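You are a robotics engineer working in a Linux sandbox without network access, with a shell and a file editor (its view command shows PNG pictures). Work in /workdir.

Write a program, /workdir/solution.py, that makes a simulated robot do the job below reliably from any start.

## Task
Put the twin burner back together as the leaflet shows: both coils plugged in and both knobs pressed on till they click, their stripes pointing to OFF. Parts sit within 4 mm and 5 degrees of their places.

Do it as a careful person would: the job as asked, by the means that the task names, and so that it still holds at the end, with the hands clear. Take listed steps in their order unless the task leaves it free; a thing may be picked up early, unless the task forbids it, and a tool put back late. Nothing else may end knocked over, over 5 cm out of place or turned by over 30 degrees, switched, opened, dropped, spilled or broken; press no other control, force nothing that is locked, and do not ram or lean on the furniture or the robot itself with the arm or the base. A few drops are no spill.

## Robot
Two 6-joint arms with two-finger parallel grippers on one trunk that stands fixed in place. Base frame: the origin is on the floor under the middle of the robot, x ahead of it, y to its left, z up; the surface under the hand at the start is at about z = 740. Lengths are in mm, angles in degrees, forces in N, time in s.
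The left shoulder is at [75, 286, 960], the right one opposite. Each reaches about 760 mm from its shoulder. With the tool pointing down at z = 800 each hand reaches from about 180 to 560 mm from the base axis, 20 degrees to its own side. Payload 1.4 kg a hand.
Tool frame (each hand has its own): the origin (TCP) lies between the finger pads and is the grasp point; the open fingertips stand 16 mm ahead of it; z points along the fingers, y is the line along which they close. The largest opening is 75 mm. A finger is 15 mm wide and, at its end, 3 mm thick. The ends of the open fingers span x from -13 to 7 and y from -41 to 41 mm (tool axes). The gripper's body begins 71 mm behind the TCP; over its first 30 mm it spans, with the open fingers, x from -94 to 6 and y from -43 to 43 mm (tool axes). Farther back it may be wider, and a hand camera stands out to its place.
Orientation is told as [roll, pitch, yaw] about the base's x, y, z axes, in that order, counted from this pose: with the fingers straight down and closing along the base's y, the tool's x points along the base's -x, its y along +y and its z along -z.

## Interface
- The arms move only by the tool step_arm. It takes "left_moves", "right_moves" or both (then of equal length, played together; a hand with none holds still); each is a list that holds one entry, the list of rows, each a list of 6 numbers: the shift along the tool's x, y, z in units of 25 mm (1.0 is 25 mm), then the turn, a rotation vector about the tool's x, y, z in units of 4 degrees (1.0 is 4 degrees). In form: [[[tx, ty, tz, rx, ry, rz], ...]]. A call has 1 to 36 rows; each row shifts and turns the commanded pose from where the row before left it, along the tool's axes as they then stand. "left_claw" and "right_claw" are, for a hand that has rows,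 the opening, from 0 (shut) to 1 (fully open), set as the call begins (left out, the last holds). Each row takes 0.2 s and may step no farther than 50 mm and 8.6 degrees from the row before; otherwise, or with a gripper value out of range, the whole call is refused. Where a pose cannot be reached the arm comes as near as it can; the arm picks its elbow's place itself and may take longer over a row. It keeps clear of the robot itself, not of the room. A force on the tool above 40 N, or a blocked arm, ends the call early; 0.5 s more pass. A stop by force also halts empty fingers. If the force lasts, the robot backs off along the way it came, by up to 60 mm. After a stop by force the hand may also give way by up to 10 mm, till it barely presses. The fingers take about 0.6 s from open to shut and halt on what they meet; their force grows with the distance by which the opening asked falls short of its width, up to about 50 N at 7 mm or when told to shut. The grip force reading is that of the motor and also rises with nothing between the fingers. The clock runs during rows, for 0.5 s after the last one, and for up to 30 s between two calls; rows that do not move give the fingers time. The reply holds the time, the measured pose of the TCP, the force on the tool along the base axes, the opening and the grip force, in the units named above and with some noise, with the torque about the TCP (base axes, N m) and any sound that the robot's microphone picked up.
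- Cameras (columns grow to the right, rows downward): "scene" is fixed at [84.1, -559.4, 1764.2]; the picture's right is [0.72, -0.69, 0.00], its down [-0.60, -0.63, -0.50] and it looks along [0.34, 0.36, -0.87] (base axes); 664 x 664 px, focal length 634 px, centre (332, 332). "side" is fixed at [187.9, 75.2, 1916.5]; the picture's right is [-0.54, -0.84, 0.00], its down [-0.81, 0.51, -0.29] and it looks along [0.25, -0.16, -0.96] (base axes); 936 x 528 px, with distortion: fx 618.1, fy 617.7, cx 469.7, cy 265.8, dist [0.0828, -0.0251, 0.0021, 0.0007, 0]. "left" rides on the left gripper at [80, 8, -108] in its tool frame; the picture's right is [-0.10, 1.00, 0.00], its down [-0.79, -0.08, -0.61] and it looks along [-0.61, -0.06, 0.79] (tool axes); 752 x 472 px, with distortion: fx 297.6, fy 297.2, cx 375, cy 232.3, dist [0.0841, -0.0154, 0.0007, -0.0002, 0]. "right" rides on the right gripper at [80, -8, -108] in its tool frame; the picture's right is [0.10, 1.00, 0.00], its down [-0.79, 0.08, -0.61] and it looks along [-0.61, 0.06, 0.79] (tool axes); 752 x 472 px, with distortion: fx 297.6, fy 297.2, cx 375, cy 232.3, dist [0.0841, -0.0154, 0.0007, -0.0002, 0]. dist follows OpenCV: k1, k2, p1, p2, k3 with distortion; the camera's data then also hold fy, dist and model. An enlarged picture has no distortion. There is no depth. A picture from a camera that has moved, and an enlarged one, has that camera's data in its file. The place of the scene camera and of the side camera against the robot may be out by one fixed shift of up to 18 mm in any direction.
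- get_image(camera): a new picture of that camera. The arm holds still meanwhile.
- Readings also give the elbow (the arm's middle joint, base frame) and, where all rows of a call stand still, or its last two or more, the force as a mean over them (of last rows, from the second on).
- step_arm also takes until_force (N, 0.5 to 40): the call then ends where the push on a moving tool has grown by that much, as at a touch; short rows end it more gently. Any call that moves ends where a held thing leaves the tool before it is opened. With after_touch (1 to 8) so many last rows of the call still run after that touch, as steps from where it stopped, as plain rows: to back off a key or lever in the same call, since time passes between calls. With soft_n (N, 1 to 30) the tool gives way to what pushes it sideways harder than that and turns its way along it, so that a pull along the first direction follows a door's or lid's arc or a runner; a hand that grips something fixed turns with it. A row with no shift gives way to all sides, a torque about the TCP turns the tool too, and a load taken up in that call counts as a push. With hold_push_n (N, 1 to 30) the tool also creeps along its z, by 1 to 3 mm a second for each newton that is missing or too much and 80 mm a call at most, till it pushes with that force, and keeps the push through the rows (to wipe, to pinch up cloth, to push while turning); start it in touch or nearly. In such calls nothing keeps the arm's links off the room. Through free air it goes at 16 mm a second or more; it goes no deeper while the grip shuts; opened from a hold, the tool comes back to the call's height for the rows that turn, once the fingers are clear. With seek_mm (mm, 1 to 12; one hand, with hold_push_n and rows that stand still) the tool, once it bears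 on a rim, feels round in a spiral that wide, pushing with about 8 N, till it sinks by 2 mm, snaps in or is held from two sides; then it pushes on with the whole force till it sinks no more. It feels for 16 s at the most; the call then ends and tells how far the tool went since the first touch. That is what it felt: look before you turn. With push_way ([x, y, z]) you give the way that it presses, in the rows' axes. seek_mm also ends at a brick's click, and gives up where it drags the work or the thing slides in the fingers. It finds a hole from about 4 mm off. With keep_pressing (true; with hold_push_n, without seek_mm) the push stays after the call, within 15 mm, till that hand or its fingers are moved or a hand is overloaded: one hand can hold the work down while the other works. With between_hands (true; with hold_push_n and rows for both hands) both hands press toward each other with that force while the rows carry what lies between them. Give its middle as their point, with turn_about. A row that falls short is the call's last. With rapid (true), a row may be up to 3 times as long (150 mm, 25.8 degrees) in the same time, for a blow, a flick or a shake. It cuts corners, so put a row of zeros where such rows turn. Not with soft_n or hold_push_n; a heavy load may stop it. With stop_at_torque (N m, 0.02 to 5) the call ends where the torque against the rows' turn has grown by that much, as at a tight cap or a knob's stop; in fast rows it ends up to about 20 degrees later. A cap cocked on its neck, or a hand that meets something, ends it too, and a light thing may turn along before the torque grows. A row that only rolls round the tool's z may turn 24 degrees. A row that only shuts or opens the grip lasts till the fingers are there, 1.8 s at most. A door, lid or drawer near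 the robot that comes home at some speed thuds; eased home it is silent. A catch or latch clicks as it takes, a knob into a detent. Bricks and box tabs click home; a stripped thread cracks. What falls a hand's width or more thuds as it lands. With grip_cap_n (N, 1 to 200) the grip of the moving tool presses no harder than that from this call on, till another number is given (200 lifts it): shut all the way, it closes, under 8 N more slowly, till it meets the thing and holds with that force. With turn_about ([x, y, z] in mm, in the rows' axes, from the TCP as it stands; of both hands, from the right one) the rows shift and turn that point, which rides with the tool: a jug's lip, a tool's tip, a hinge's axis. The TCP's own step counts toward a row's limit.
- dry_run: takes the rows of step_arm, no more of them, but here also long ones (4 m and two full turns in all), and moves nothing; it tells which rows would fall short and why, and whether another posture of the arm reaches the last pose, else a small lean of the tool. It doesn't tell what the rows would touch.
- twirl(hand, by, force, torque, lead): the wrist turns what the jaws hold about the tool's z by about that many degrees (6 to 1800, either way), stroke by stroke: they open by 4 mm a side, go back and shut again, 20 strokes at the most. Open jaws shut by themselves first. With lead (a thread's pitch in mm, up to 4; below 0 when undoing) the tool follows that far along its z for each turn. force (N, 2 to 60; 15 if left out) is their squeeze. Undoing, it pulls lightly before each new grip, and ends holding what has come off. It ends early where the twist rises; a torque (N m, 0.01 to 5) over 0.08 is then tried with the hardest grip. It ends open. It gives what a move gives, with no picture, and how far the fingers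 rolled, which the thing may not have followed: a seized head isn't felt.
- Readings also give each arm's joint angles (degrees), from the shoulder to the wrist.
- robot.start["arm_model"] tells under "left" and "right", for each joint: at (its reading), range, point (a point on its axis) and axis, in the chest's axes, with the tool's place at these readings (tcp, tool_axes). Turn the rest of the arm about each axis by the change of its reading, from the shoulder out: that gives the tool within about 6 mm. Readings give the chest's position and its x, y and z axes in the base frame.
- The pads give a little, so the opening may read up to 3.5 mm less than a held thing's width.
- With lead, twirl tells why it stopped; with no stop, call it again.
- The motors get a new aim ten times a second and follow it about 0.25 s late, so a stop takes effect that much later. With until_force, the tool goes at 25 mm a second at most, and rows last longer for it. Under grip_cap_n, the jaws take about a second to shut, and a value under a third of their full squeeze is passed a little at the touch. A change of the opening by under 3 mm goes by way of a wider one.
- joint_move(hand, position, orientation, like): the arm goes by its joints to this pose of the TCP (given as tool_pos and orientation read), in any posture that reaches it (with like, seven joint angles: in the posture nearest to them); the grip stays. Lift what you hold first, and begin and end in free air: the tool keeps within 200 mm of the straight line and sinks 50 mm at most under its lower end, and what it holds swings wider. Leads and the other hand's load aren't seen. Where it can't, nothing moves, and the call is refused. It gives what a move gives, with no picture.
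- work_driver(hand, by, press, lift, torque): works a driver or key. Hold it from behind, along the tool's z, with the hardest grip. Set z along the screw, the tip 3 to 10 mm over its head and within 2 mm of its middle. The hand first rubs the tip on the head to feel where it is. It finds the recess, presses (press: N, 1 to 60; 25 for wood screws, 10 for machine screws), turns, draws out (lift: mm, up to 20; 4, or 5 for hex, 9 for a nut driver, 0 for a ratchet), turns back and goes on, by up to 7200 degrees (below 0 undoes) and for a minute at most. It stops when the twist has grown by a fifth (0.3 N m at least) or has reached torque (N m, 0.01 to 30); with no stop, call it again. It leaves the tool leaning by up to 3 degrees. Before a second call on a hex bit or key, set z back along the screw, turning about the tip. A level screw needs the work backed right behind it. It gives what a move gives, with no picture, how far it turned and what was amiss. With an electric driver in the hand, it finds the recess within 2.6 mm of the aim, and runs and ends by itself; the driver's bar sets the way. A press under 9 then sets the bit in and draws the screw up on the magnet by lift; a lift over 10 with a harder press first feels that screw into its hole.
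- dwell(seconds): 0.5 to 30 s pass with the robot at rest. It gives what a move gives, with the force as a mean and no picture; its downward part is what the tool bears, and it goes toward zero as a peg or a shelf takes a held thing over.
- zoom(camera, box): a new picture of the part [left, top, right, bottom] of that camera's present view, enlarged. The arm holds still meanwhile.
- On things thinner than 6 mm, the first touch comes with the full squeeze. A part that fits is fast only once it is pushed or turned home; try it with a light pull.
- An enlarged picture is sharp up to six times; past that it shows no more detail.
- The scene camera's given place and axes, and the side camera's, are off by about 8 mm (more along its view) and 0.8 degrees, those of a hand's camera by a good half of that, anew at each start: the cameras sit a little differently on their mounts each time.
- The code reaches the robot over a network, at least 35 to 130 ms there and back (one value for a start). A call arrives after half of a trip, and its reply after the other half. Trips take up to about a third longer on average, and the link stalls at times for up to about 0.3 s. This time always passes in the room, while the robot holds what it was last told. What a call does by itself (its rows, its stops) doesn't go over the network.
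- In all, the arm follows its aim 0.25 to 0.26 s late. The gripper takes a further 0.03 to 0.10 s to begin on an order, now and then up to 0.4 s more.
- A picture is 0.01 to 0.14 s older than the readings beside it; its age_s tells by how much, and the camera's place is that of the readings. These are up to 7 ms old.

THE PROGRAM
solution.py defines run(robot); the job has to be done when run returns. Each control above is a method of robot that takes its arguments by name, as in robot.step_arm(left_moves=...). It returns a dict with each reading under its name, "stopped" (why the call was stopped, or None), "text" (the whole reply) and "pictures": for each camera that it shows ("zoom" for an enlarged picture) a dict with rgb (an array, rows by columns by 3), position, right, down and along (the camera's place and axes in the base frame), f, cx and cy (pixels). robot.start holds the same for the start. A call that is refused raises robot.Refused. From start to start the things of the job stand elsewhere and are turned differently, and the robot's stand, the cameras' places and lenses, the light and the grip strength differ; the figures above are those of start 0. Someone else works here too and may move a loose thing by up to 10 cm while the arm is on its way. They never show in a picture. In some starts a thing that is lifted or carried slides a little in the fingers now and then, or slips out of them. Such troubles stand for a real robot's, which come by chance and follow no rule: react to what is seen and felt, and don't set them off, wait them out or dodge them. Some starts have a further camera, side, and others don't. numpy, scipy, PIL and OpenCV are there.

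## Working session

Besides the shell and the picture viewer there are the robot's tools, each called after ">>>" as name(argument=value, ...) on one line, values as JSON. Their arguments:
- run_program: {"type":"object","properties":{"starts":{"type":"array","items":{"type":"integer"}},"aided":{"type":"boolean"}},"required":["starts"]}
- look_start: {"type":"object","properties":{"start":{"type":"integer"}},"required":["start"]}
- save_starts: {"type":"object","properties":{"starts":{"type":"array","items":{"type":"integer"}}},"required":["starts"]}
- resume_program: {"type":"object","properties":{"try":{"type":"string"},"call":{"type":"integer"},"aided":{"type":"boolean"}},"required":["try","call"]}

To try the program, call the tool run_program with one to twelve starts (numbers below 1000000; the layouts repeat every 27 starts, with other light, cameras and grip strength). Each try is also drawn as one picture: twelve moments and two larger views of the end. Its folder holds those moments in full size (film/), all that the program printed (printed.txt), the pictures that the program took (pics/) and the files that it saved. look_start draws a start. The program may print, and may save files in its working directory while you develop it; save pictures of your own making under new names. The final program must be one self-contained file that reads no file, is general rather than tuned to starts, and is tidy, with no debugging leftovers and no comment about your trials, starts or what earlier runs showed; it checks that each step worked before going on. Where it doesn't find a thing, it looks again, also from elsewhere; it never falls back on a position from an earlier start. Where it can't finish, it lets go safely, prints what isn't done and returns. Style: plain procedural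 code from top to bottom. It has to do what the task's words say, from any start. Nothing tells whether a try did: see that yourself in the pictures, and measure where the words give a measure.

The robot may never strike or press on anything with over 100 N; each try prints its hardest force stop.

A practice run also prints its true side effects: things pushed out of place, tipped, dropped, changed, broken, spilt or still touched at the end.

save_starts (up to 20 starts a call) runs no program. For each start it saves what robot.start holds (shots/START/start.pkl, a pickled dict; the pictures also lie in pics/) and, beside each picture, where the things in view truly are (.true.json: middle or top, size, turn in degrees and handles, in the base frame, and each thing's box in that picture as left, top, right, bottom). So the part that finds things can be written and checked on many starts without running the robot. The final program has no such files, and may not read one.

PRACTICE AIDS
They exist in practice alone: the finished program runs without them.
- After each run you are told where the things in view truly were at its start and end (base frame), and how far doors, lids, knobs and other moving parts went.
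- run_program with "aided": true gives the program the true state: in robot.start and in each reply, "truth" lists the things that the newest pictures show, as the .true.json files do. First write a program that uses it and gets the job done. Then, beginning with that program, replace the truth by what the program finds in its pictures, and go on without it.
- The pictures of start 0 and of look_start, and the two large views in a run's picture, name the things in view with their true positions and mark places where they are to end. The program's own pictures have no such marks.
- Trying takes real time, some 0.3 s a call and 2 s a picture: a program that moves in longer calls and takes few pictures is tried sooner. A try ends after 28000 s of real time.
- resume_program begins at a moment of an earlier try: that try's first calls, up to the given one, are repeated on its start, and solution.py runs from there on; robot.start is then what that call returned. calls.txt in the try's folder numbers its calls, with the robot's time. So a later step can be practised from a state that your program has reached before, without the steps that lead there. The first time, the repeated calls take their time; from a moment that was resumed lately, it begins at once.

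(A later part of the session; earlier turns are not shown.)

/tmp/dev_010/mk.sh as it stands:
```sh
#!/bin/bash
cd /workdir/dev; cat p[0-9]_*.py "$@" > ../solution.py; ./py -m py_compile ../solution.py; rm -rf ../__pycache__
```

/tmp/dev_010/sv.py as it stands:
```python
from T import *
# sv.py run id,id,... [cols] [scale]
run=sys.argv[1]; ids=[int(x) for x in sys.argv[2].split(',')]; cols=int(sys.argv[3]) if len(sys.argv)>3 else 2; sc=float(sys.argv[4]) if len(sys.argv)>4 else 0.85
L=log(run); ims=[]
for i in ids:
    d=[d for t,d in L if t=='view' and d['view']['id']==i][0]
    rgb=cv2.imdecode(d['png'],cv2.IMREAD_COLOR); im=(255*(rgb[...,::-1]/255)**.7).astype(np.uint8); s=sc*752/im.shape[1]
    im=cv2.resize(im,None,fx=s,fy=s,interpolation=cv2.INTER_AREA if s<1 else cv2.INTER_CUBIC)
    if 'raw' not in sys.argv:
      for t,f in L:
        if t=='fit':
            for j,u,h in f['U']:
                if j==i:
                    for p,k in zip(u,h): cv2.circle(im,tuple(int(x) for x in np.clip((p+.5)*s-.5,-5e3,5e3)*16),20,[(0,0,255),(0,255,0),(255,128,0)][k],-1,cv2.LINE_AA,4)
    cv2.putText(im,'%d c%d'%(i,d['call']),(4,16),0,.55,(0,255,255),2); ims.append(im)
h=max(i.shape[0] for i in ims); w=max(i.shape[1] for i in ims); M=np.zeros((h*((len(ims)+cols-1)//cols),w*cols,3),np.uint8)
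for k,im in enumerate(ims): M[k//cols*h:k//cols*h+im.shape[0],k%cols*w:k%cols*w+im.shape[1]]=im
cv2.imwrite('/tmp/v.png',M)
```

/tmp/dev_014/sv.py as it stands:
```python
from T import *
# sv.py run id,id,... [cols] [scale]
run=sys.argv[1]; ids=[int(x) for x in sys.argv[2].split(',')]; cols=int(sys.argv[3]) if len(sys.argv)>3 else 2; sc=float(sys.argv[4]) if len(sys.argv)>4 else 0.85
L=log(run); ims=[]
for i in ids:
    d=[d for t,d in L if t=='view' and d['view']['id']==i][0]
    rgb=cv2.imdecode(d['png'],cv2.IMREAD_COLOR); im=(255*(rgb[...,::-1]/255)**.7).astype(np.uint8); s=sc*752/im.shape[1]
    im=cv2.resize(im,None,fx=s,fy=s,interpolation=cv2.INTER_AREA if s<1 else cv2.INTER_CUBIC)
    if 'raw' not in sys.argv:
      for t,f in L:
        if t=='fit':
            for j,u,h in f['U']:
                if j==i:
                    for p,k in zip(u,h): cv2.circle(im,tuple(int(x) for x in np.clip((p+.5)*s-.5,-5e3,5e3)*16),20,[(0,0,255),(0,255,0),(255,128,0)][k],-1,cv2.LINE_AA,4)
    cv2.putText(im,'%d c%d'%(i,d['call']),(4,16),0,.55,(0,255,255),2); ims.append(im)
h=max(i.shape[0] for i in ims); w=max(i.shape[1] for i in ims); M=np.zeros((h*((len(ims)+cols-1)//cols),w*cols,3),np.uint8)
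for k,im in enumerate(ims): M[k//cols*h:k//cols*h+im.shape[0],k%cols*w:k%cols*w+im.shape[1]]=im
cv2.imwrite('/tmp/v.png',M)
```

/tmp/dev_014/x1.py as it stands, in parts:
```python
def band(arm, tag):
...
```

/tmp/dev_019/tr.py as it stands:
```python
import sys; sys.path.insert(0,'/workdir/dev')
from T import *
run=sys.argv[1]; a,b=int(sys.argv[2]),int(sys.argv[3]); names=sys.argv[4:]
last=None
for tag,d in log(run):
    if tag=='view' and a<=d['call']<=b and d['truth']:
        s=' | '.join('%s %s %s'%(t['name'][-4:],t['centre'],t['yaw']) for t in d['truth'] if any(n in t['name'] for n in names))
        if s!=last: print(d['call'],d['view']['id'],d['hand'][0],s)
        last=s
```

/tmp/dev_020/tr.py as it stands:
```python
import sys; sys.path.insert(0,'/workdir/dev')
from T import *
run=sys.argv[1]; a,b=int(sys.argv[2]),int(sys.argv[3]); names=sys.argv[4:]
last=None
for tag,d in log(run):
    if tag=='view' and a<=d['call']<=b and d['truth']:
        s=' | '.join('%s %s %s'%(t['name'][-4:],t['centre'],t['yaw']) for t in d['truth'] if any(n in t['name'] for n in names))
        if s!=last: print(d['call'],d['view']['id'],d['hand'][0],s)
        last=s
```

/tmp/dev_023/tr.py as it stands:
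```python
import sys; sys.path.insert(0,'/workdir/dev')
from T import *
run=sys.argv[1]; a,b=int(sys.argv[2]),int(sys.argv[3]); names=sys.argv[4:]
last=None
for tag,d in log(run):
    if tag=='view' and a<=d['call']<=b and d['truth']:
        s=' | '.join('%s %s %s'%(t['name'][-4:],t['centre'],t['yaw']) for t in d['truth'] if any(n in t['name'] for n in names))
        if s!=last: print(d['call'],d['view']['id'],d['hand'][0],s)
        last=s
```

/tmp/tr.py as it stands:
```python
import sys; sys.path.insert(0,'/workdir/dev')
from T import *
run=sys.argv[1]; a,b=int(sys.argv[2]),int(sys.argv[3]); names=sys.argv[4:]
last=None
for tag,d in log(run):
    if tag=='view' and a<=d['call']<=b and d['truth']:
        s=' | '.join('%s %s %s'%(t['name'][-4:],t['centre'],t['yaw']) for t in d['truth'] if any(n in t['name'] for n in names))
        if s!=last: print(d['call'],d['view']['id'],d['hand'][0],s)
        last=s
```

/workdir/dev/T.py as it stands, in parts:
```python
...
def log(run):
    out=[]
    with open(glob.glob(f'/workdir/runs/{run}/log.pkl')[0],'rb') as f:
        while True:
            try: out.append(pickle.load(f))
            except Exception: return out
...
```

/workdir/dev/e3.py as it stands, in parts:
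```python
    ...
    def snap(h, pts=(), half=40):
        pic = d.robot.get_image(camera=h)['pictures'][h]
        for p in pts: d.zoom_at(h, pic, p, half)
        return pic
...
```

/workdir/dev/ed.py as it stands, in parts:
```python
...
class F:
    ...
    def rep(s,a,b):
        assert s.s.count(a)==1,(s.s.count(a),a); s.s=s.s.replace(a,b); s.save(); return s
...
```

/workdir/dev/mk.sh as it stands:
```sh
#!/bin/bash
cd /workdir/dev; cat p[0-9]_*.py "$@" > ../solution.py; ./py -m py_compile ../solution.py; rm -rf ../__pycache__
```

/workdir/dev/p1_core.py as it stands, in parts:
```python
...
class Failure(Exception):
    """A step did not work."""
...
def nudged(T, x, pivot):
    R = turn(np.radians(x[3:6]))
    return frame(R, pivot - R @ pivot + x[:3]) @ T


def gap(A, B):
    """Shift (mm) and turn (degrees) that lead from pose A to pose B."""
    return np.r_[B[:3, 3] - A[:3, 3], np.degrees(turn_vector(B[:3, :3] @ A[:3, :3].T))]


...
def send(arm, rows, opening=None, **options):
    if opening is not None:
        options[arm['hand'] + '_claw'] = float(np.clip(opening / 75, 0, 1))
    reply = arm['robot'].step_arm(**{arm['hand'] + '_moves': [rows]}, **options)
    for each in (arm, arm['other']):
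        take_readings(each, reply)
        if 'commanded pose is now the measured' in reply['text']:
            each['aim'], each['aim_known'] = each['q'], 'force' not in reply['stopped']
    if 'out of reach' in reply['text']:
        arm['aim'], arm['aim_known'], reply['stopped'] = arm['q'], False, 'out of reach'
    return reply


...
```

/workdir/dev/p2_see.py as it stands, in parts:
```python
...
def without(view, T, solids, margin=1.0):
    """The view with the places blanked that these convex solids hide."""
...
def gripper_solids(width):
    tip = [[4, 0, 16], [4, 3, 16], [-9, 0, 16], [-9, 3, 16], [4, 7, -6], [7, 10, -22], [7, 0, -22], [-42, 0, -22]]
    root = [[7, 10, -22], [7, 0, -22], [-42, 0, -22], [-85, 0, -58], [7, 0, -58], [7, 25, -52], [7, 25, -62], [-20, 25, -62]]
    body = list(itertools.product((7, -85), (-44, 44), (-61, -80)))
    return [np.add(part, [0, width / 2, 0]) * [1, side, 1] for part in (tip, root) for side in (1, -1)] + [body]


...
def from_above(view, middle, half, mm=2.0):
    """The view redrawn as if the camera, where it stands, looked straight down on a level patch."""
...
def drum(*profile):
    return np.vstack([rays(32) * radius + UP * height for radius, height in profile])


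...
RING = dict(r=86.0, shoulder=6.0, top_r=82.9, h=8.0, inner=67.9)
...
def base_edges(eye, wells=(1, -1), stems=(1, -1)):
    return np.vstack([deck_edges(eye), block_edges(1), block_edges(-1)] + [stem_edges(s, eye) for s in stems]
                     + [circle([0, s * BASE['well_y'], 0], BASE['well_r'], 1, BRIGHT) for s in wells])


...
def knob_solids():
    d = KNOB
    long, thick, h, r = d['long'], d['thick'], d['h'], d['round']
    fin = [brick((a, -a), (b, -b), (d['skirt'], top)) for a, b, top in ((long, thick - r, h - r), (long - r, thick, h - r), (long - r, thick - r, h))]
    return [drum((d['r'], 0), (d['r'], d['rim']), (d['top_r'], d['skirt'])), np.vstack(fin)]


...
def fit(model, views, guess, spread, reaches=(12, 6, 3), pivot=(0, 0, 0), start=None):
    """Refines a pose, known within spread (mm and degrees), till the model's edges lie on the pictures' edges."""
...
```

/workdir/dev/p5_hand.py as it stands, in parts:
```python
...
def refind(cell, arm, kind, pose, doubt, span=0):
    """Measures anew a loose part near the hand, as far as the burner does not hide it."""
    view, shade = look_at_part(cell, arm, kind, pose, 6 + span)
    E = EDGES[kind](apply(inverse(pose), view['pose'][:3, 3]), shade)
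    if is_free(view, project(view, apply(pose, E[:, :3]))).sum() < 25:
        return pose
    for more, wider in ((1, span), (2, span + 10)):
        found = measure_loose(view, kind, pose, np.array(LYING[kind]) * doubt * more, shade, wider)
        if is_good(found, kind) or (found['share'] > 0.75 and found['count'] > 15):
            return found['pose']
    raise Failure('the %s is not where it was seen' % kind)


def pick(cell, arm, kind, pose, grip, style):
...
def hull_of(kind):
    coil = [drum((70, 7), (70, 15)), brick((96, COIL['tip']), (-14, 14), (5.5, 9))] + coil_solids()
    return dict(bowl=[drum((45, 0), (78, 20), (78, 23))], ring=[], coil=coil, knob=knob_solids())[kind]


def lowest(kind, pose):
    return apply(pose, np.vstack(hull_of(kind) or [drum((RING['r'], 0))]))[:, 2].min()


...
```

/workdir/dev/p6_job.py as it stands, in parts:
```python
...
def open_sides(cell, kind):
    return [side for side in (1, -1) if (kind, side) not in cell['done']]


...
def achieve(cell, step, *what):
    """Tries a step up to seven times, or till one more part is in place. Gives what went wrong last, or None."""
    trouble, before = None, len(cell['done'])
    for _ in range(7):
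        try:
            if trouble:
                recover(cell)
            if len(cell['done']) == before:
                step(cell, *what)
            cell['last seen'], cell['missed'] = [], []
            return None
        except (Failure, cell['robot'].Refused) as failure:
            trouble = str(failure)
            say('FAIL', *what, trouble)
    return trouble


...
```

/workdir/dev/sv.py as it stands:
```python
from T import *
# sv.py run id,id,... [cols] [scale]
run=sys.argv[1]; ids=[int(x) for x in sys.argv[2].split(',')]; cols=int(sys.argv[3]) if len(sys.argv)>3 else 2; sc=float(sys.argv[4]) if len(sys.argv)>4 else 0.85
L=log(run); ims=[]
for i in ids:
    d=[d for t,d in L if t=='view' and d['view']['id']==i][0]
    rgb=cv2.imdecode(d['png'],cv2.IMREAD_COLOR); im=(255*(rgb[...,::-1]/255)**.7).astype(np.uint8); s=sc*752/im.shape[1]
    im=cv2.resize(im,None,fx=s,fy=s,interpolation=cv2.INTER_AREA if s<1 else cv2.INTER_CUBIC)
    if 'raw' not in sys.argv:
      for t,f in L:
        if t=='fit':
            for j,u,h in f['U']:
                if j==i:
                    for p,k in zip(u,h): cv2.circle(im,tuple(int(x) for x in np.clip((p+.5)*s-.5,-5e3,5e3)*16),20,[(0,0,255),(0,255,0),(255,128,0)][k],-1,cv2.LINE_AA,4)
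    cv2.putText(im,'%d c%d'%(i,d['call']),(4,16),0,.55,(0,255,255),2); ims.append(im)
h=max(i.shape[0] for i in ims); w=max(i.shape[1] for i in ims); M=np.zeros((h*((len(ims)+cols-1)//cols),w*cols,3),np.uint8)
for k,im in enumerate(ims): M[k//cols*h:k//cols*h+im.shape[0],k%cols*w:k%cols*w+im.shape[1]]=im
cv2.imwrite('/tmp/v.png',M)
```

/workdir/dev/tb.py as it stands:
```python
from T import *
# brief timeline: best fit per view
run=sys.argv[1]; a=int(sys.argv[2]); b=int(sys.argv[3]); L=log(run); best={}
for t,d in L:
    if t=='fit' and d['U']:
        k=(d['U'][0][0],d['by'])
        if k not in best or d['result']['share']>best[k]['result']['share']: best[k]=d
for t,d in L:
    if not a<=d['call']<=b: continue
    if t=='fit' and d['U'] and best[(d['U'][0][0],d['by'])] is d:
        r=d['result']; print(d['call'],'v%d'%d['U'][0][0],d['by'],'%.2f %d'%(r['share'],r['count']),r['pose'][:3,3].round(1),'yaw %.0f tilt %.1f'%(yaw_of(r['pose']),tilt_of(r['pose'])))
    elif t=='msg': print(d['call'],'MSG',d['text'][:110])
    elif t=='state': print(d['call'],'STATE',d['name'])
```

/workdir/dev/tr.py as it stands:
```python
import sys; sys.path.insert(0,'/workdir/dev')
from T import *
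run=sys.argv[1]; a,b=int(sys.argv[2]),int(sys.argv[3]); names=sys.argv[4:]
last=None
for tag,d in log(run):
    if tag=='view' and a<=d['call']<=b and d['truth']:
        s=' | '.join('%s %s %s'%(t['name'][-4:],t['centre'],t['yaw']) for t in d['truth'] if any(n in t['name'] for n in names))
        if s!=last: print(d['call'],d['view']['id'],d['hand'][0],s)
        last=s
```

```bash
cd /workdir/dev; ./py tb.py 025_start35116 120 185 | cut -c1-150; echo; ./py tb.py 025_start2626 318 345 | cut -c1-150;  ./py tr.py 025_start2626 318 345 knob
```

```text
122 v46 track_base 0.91 232 [350.3  62.9 797.4] yaw -0 tilt 0.1
123 v47 find_laid 1.00 48 [351.6 163.8 777.8] yaw -0 tilt 0.1
123 MSG inspect ring 1 0.9 [ 0.6  0.5  1.2 -0.1  0.1  0. ]
123 STATE n3
127 v49 measure 0.88 120 [ 503.5 -373.7  752.6] yaw -0 tilt 0.7
130 v50 measure 0.91 105 [ 505.8 -375.7  749.8] yaw -0 tilt 0.7
132 v51 measure 0.87 92 [ 506.1 -374.9  748.8] yaw -0 tilt 0.5
136 v52 measure 0.88 86 [ 506.4 -372.7  748.7] yaw -0 tilt 0.6
136 MSG pick off ring [ 0.3 -0.6 -0.5 -0.2 -0.2  0.1] q [ 1.2 60.9 62.1 54.4 91.2 -1.7]
139 v53 measure 0.89 79 [ 506.7 -374.1  765. ] yaw -0 tilt 1.0
139 MSG hold ring 0.9 2.2 [-2.2 -0.2  0.3 -0.3 -0.  -0. ] w 16.2
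142 v54 measure 0.93 83 [347.3 -34.5 828.4] yaw 15 tilt 0.3
142 MSG hold ring 0.9 0.2 [-0.1  0.  -0.2 -0.  -0.  -0. ] w 16.2
142 v54 track_base 0.53 73 [349.   64.  799.9] yaw 0 tilt 0.4
142 MSG base not seen 0.3 46
142 MSG FAIL ring the burner is not where it was seen
156 v55 <genexpr> 0.97 176 [349.6  61.7 797.3] yaw -1 tilt 0.1
159 v56 measure 0.84 110 [ 500.5 -374.9  750.8] yaw -0 tilt 0.9
162 v57 measure 0.86 101 [ 503.6 -375.1  749.8] yaw -0 tilt 0.7
164 v58 measure 0.91 98 [ 503.9 -373.7  748.4] yaw -0 tilt 0.4
167 v59 measure 0.86 84 [ 504.  -371.9  748.2] yaw -0 tilt 0.7
167 MSG pick off ring [-2.9 -0.9  0.1  0.   0.5  0.1] q [-0.3 65.6 53.  59.6 91.  11.8]
170 v60 measure 0.86 79 [ 502.9 -374.8  763.6] yaw -0 tilt 1.0
170 MSG hold ring 0.9 1.1 [-0.1 -1.   0.1 -0.5  0.1 -0. ] w 16.3
173 v61 measure 0.94 84 [346.  -38.3 827.8] yaw 30 tilt 0.7
173 MSG hold ring 0.9 0.3 [ 0.2 -0.1 -0.2 -0.1 -0.  -0. ] w 16.3
173 v61 track_base 0.58 79 [349.1  64.1 800. ] yaw 0 tilt 0.5
175 v62 measure 0.92 82 [347.2 -36.3 811.5] yaw 30 tilt 0.3
175 MSG hold ring 0.9 0.1 [-0. -0. -0. -0. -0. -0.] w 16.3
175 v62 track_base 0.80 86 [348.   63.8 798.3] yaw 0 tilt 0.5
177 v63 measure 0.90 80 [347.4 -36.2 803.9] yaw 30 tilt 0.3
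177 MSG hold ring 0.9 0.1 [ 0.   0.   0.1  0.1 -0.   0. ] w 16.1
177 v63 track_base 0.87 85 [348.3  64.1 798.4] yaw 0 tilt 0.5
182 MSG lay ring [-0.7 -1.   6.1 -0.5  0.3  0.4] drop 5.0

319 v105 track_base 0.89 125 [362.  -85.1 797.7] yaw 1 tilt 0.3
320 v106 find_laid 0.94 78 [ 274.1 -118.1  800.4] yaw 2 tilt 0.5
320 MSG inspect knob -1 0.9 [ 0.2 -0.4  1.6  0.2 -0.   0.8]
320 STATE n7
324 v108 measure 0.95 91 [595.  -96.8 747.2] yaw -24 tilt 0.5
327 MSG spot skirt 0 [ 327.6 -462.9  748. ] [ 327.6 -462.9  748. ]
330 v110 measure 0.18 16 [591.2 -68.5 744.3] yaw -11 tilt 1.9
330 MSG FAIL knob the knob is not where it was seen
337 v111 measure 0.09 8 [582.5 -94.3 734.5] yaw -105 tilt 0.9
339 v113 measure 0.94 34 [651.8 -36.8 749.6] yaw -29 tilt 2.0
340 v114 measure 0.31 28 [544.1 112.2 742.4] yaw -179 tilt 9.5
344 v116 measure 0.95 92 [655.3 -28.2 747.2] yaw -33 tilt 0.3
319 105 r knob [268.0, -121.0, 810.0] -89.0 | knob [593.0, -104.0, 759.0] -115.0
330 110 r knob [268.0, -121.0, 810.0] -89.0 | knob [654.0, -36.0, 759.0] -123.0
```

```bash
cd /workdir/dev; ./py tl.py 025_start35116 142 142 | cut -c1-200; ./py sv.py 025_start35116 54,61 2 1.2
```

```text
142   view 54 r f298
142     fit measure 0.93 83 [347.3 -34.5 828.4] yaw 14.8 tilt 0.3 d [ 0.1  0.   0.2  0.  -0.   0. ]
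142 MSG hold ring 0.9 0.2 [-0.1  0.  -0.2 -0.  -0.  -0. ] w 16.2
142     fit track_base 0.33 46 [349.2  63.9 798. ] yaw 0.0 tilt 0.2 d [-1.2  1.   0.6  0.  -0.1  0.3]
142     fit track_base 0.53 73 [349.   64.  799.9] yaw 0.1 tilt 0.4 d [0.7 0.1 2.5 0.5 0.  0.5]
142 MSG base not seen 0.3 46
142 MSG FAIL ring the burner is not where it was seen
```

View /tmp/v.png

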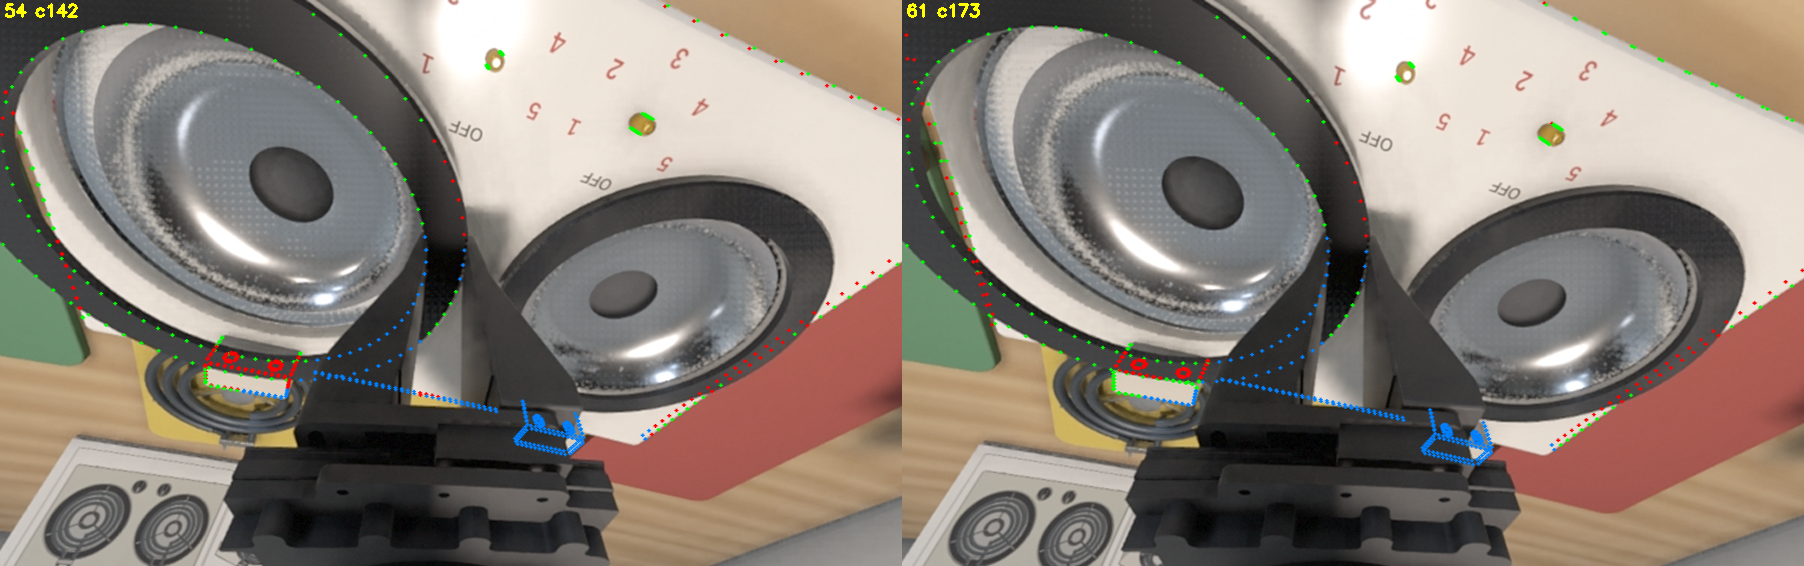

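```bash
cd /workdir/dev; rm -rf /tmp/dev_025; cp -r /workdir/dev /tmp/dev_025; ./py - <<'E'
from ed import F
F('p1').rep("each['aim'], each['aim_known'] = each['q'], 'force' not in reply['stopped']","each['aim'], each['aim_known'] = each['q'], False")
f=F('p5')
f.rep('''    """Measures anew a loose part near the hand, as far as the burner does not hide it."""''','''    """Measures anew a loose part near the hand. Half hidden or seen edge-on, it is only checked to be in its place."""''')
f.rep('''            return found['pose']
    raise Failure('the %s is not where it was seen' % kind)''','''            return found['pose']
    if found['count'] > 60 and np.linalg.norm(gap(pose, found['pose'])[:3]) < 5:
        return pose
    raise Failure('the %s is not where it was seen' % kind)''')
f.rep('''    return dict(bowl=[drum((45, 0), (78, 20), (78, 23))], ring=[], coil=coil, knob=knob_solids())[kind]''','''    band = drum(*itertools.product((RING['inner'], RING['r']), (0, RING['h']))).reshape(4, -1, 3)
    ring = [band.take(range(k, k + 3), 1, mode='wrap').reshape(-1, 3) for k in range(0, band.shape[1], 2)]
    return dict(bowl=[drum((45, 0), (78, 20), (78, 23))], ring=ring, coil=coil, knob=knob_solids())[kind]''')
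f.rep("np.vstack(hull_of(kind) or [drum((RING['r'], 0))])","np.vstack(hull_of(kind))")
f=F('p6')
f.rep('up to seven times','up to nine times'); f.rep('for _ in range(7):','for _ in range(9):')
E
cat ed.py | head -20; diff /tmp/dev_025/p5_hand.py p5_hand.py; diff /tmp/dev_025/p6_job.py p6_job.py;  diff /tmp/dev_025/p1_core.py p1_core.py; cat T.py | head -40
```

```text
import sys
class F:
    def __init__(s,n):
        import glob; s.p=glob.glob(f'/workdir/dev/{n}*.py')[0]; s.s=open(s.p).read()
    def rep(s,a,b):
        assert s.s.count(a)==1,(s.s.count(a),a); s.s=s.s.replace(a,b); s.save(); return s
    def cut(s,a,b,new=''):
        i=s.s.index(a); j=s.s.index(b,i+1) if b else len(s.s); s.s=s.s[:i]+new+s.s[j:]; s.save(); return s
    def fn(s,name,new):
        import re
        m=re.search(r'^def %s\(.*?(?=^\S|\Z)'%name,s.s,re.S|re.M); assert m,name
        s.s=s.s[:m.start()]+(new.strip('\n')+'\n\n\n' if new.strip() else '')+s.s[m.end():]; s.s=s.s.rstrip('\n')+'\n'; s.save(); return s
    def save(s): open(s.p,'w').write(s.s)
139c139
<     """Measures anew a loose part near the hand, as far as the burner does not hide it."""
---
>     """Measures anew a loose part near the hand. Half hidden or seen edge-on, it is only checked to be in its place."""
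147a148,149
>     if found['count'] > 60 and np.linalg.norm(gap(pose, found['pose'])[:3]) < 5:
>         return pose
226c228,230
<     return dict(bowl=[drum((45, 0), (78, 20), (78, 23))], ring=[], coil=coil, knob=knob_solids())[kind]
---
>     band = drum(*itertools.product((RING['inner'], RING['r']), (0, RING['h']))).reshape(4, -1, 3)
>     ring = [band.take(range(k, k + 3), 1, mode='wrap').reshape(-1, 3) for k in range(0, band.shape[1], 2)]
>     return dict(bowl=[drum((45, 0), (78, 20), (78, 23))], ring=ring, coil=coil, knob=knob_solids())[kind]
230c234
<     return apply(pose, np.vstack(hull_of(kind) or [drum((RING['r'], 0))]))[:, 2].min()
---
>     return apply(pose, np.vstack(hull_of(kind)))[:, 2].min()
337c337
<     """Tries a step up to seven times, or till one more part is in place. Gives what went wrong last, or None."""
---
>     """Tries a step up to nine times, or till one more part is in place. Gives what went wrong last, or None."""
339c339
<     for _ in range(7):
---
>     for _ in range(9):
253c253
<             each['aim'], each['aim_known'] = each['q'], 'force' not in reply['stopped']
---
>             each['aim'], each['aim_known'] = each['q'], False
import sys, glob, pickle, json, time
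sys.path.insert(0,'/workdir/dev')
for _f in sorted(glob.glob('/workdir/dev/p[0-9]_*.py')): exec(compile(open(_f).read(),_f,'exec'))
from logw import load_log
from mont import mont
np.set_printoptions(precision=2,suppress=True,linewidth=200)
def things(r, name):
    return sorted([t for t in r['truth'] if t['name'] == name], key=lambda t: -t['centre'][1])
def raw_view(p):
    return dict(make_lens(p), pose=camera_pose(p), rgb=cv2.GaussianBlur(p['rgb'].astype(np.float32),(0,0),.7), free=np.ones(p['rgb'].shape[:2],np.uint8))
def draw(view, items=(), scale=1, gamma=.6, crop=None):
    im=(255*(np.clip(view['rgb'][...,::-1],0,255)/255)**gamma).astype(np.uint8)
    im=cv2.resize(im,None,fx=scale,fy=scale,interpolation=cv2.INTER_CUBIC); U=[]
    for model,T in items:
        E=model(apply(inverse(T),view['pose'][:3,3])); u,n=edge_pixels(view,T,E); ok=is_free(view,u)
        o,s=edge_candidates(view,u,n,E[:,9],3); U.append(u[ok])
        for p,k,r in zip(u,ok,np.abs(o).min(1)):
            cv2.circle(im,tuple(int(x) for x in np.clip((p+.5)*scale-.5,-5e3,5e3)*16),18,((0,255,0) if r<1 else (0,0,255)) if k else (255,128,0),-1,cv2.LINE_AA,4)
    if crop and U and len(np.vstack(U)):
        U=np.vstack(U)*scale; c=(U.min(0)+U.max(0))/2; h=max(np.ptp(U,axis=0)/[1.4,1])*.5*crop+8
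        M=np.array([[150/h,0,210-c[0]*150/h],[0,150/h,150-c[1]*150/h]]); im=cv2.warpAffine(im,M,(420,300),flags=cv2.INTER_AREA)
    return im
def bundle(G,keys,model,D,reaches=(6,4,4,3,3,3),sig=2.):
    """D: list of dict(views,guess,spread,pose)"""
    G0=dict(G)
    for reach in reaches:
        A=np.eye(len(keys))/sig**2; b=-np.array([G[k]-G0[k] for k in keys])/sig**2
        for d in D:
            r=fit(model,d['views'],d['guess'],d['spread'],(reach,reach),start=d['pose']); d['pose']=T=r['pose']; d['share']=r['share']
            Jp=[];Jg=[];R=[];W=[]
            for v in d['views']:
                eye=apply(inverse(T),v['pose'][:3,3]); E=model(eye); u,n=edge_pixels(v,T,E)
                o,s=edge_candidates(v,u,n,E[:,9],reach); w=np.minimum(s/8,1)/(1+(o/max(.7,reach*.3))**2)**2; k=w.argmax(1); ar=np.arange(len(k))
                Jp.append(np.stack([np.sum(n*(project(v,apply(nudged(T,e,T[:3,3]),E[:,:3]))-u),1)/.01 for e in .01*np.eye(6)],1)); c=[]
                for kk in keys:
                    G[kk]+=.002; E2=model(eye); G[kk]-=.002
                    j=np.sum(n*(project(v,apply(T,E2[:,:3]))-u),1)/.002 if len(E2)==len(E) else np.zeros(len(E))
                    c.append(np.where(np.abs(j)<30,j,0))
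                Jg.append(np.stack(c,1)); R.append(np.where(s[ar,k]>0,o[ar,k],0)); W.append(w[ar,k]*is_free(v,u)*.5)
            Jp=np.vstack(Jp);Jg=np.vstack(Jg);R=np.concatenate(R);W=np.concatenate(W); pr=np.diag(1/np.array(d['spread'],float)**2)
```

```bash
cd /workdir/dev; ./py - <<'E'
from T import *
import os
for f in sorted(glob.glob('/workdir/runs/025*')):
    run=os.path.basename(f); L=log(run); V={}; last=None; out=[]; seen=set(); hold=None
    for t,d in L:
        if t=='view': V[d['view']['id']]=d
        if t=='fit' and d['by']=='measure': last=d
        if t=='msg' and d['text'].startswith('hold'): hold=(d['call'],d['text'].split()[1])
        if t=='fit' and d['by']=='track_base' and hold==(d['call'],'ring') and d['call'] not in seen:
            seen.add(d['call']); vd=V[d['U'][0][0]]
            rgb=cv2.imdecode(vd['png'],cv2.IMREAD_COLOR)
            v=dict(vd['view'],rgb=cv2.GaussianBlur(rgb.astype(np.float32),(0,0),.7),free=np.ones(rgb.shape[:2],np.uint8))
            v=without(v,v['tool'],gripper_solids(vd['width']))
            v2=without(v,last['result']['pose'],hull_of('ring'),.7)
            m=lambda eye: base_edges(eye,(),(1,-1))
            a=fit(m,[v],d['guess'],d['spread'],(8,5,3,2)); b=fit(m,[v2],d['guess'],d['spread'],(8,5,3,2))
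            out.append('%.2f>%.2f(%d) %.1f'%(a['share'],b['share'],b['count'],np.linalg.norm(gap(a['pose'],b['pose'])[:3])))
    print(run,' | '.join(out))
E
```

```text
025_start11081 0.80>0.93(87) 0.2 | 0.89>0.94(103) 0.0 | 0.89>0.95(105) 0.0 | 0.51>0.51(46) 0.9 | 0.82>0.84(73) 0.0 | 0.84>0.83(72) 0.0 | 0.62>0.62(82) 0.0 | 0.81>0.80(80) 0.2 | 0.78>0.78(77) 0.0 | 0.39>0.50(42) 0.1 | 0.82>0.84(77) 0.0 | 0.79>0.82(75) 0.0
025_start1652 0.93>0.93(87) 0.1 | 0.97>0.97(84) 0.0 | 0.95>0.95(83) 0.0 | 0.59>0.57(70) 0.1 | 0.76>0.77(87) 0.0 | 0.82>0.82(86) 0.0
025_start17103 0.90>0.90(75) 0.0 | 0.91>0.91(74) 0.0 | 0.93>0.93(74) 0.0 | 0.59>0.83(59) 0.3 | 0.85>0.88(87) 0.1 | 0.88>0.86(82) 0.1
025_start24341 0.68>0.83(69) 0.0 | 0.85>0.96(108) 0.0 | 0.93>0.94(117) 0.0 | 0.55>0.77(62) 0.2 | 0.72>0.81(74) 0.0 | 0.84>0.86(80) 0.0
025_start2626 0.66>0.78(50) 1.2 | 0.82>0.89(68) 0.2 | 0.89>0.87(71) 0.1 | 0.96>0.94(89) 0.1 | 0.99>0.99(85) 0.0 | 0.98>0.98(83) 0.0
025_start35116 0.68>0.99(75) 0.1 | 0.86>0.95(91) 0.1 | 0.96>0.96(95) 0.0 | 0.33>0.47(33) 0.7 | 0.42>0.46(33) 2.2 | 0.80>0.86(77) 0.1 | 0.87>0.86(82) 0.1
025_start4058 0.74>0.91(70) 0.3 | 0.81>0.87(92) 0.0 | 0.84>0.87(90) 0.0 | 0.82>0.93(79) 0.0 | 0.95>0.95(91) 0.0 | 0.98>0.98(94) 0.0
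025_start55378 0.71>0.96(76) 0.0 | 0.92>0.98(111) 0.1 | 0.99>0.99(132) 0.0 | 0.70>0.76(103) 0.0 | 0.63>0.69(75) 0.3 | 0.71>0.75(95) 0.0
025_start6300 0.75>0.86(65) 1.0 | 0.83>0.95(93) 0.1 | 0.96>0.94(101) 0.0 | 0.47>0.52(41) 2.8 | 0.81>0.82(83) 0.1 | 0.88>0.91(88) 0.0
025_start67501 0.62>0.97(62) 0.1 | 0.97>0.98(130) 0.0 | 0.99>1.00(133) 0.0 | 0.74>0.76(75) 0.5 | 0.75>0.79(101) 0.2 | 0.83>0.83(116) 0.0
```

```bash
cd /workdir/dev; cat > e6.py <<'E'
from T import *
import os
say=lambda *a:None
def tb2(cell,views):
    model, base = (lambda eye: base_edges(eye, open_sides(cell, 'bowl'), open_sides(cell, 'knob'))), cell['base']
    found = fit(model, views, base, (2.5, 2.5, 1.5, 0.3, 0.3, 0.6), (8, 5, 3, 2)); s='%.2f(%d)'%(found['share'],found['count'])
    if found['share'] < 0.55:
        guesses = [nudged(base, [0, 0, 0, 0, 0, yaw], base[:3, 3]) for yaw in (-3, -1.5, 0, 1.5, 3)]
        start = snap(model, from_above(views[0], base[:3, 3], (170, 240), 1.0), guesses, 9)[0][1]
        other = fit(model, views, start, (4, 4, 2, 0.4, 0.4, 1.5), (8, 5, 3, 2)); s+='/%.2f(%d)'%(other['share'],other['count'])
    return s,found
for f in sorted(glob.glob('/workdir/runs/025*')):
    run=os.path.basename(f); L=log(run); V={}; last=None; out=[]; seen=set(); hold=None; cell=None
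    for t,d in L:
        if t=='view': V[d['view']['id']]=d
        if t=='state': cell=d['cell']
        if t=='fit' and d['by']=='measure': last=d
        if t=='msg' and d['text'].startswith('hold'): hold=(d['call'],d['text'].split()[1])
        if t=='fit' and d['by']=='track_base' and hold and hold[0]==d['call'] and d['call'] not in seen:
            seen.add(d['call'])
            if d['result']['share']>0.66 or len(d['U'])>1: continue
            vd=V[d['U'][0][0]]
            rgb=cv2.imdecode(vd['png'],cv2.IMREAD_COLOR)
            v=dict(vd['view'],rgb=cv2.GaussianBlur(rgb.astype(np.float32),(0,0),.7),free=np.ones(rgb.shape[:2],np.uint8))
            v=without(v,v['tool'],gripper_solids(vd['width']))
            v2=without(v,last['result']['pose'],hull_of(hold[1]),.7); v3=v2
            c=dict(cell,base=d['guess'])
            for (kind,_),pose in c['done'].items():
                if kind!='bowl': v3=without(v3,c['base']@pose,hull_of(kind),.7)
            (a,A),(b,B)=tb2(c,[v2]),tb2(c,[v3])
            print(run,'v%d'%vd['view']['id'],hold[1],'was %.2f'%d['result']['share'],a,'>',b,'%.1f'%np.linalg.norm(gap(A['pose'],B['pose'])[:3]))
E
./py e6.py
```

```text
025_start11081 v57 ring was 0.51 0.51(46)/0.78(65) > 0.54(43)/0.86(62) 0.0
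025_start11081 v87 ring was 0.62 0.62(82) > 0.64(76) 0.0
025_start11081 v113 ring was 0.39 0.50(42)/0.89(74) > 0.54(39)/1.00(69) 0.1
025_start1652 v55 ring was 0.59 0.57(70) > 0.59(66) 0.0
025_start1652 v87 coil was 0.27 0.69(75) > 0.66(49) 0.2
025_start1652 v88 coil was 0.55 0.55(68) > 0.57(44) 0.3
025_start17103 v54 ring was 0.59 0.83(59) > 0.90(56) 0.0
025_start24341 v50 ring was 0.55 0.77(62) > 0.83(60) 0.1
025_start35116 v54 ring was 0.33 0.47(33)/0.53(39) > 0.55(33) 0.0
025_start35116 v61 ring was 0.42 0.46(33)/0.72(51) > 0.55(33) 0.0
025_start55378 v51 ring was 0.63 0.69(75) > 0.78(68) 0.1
025_start6300 v50 ring was 0.47 0.52(41)/0.72(57) > 0.55(39)/0.77(54) 0.0
025_start67501 v39 ring was 0.62 0.97(62) > 0.97(62) 0.0
025_start67501 v99 coil was 0.57 0.73(107) > 0.74(98) 0.1
```

```bash
cd /workdir/dev; ./py - <<'E'
from ed import F
F('p5').rep("and other['count'] > 50 else found","and other['count'] > 40 else found")
E
./mk.sh d0_log.py; ./py undef.py
```

```text
undefined set() unused ['truth_of']
```

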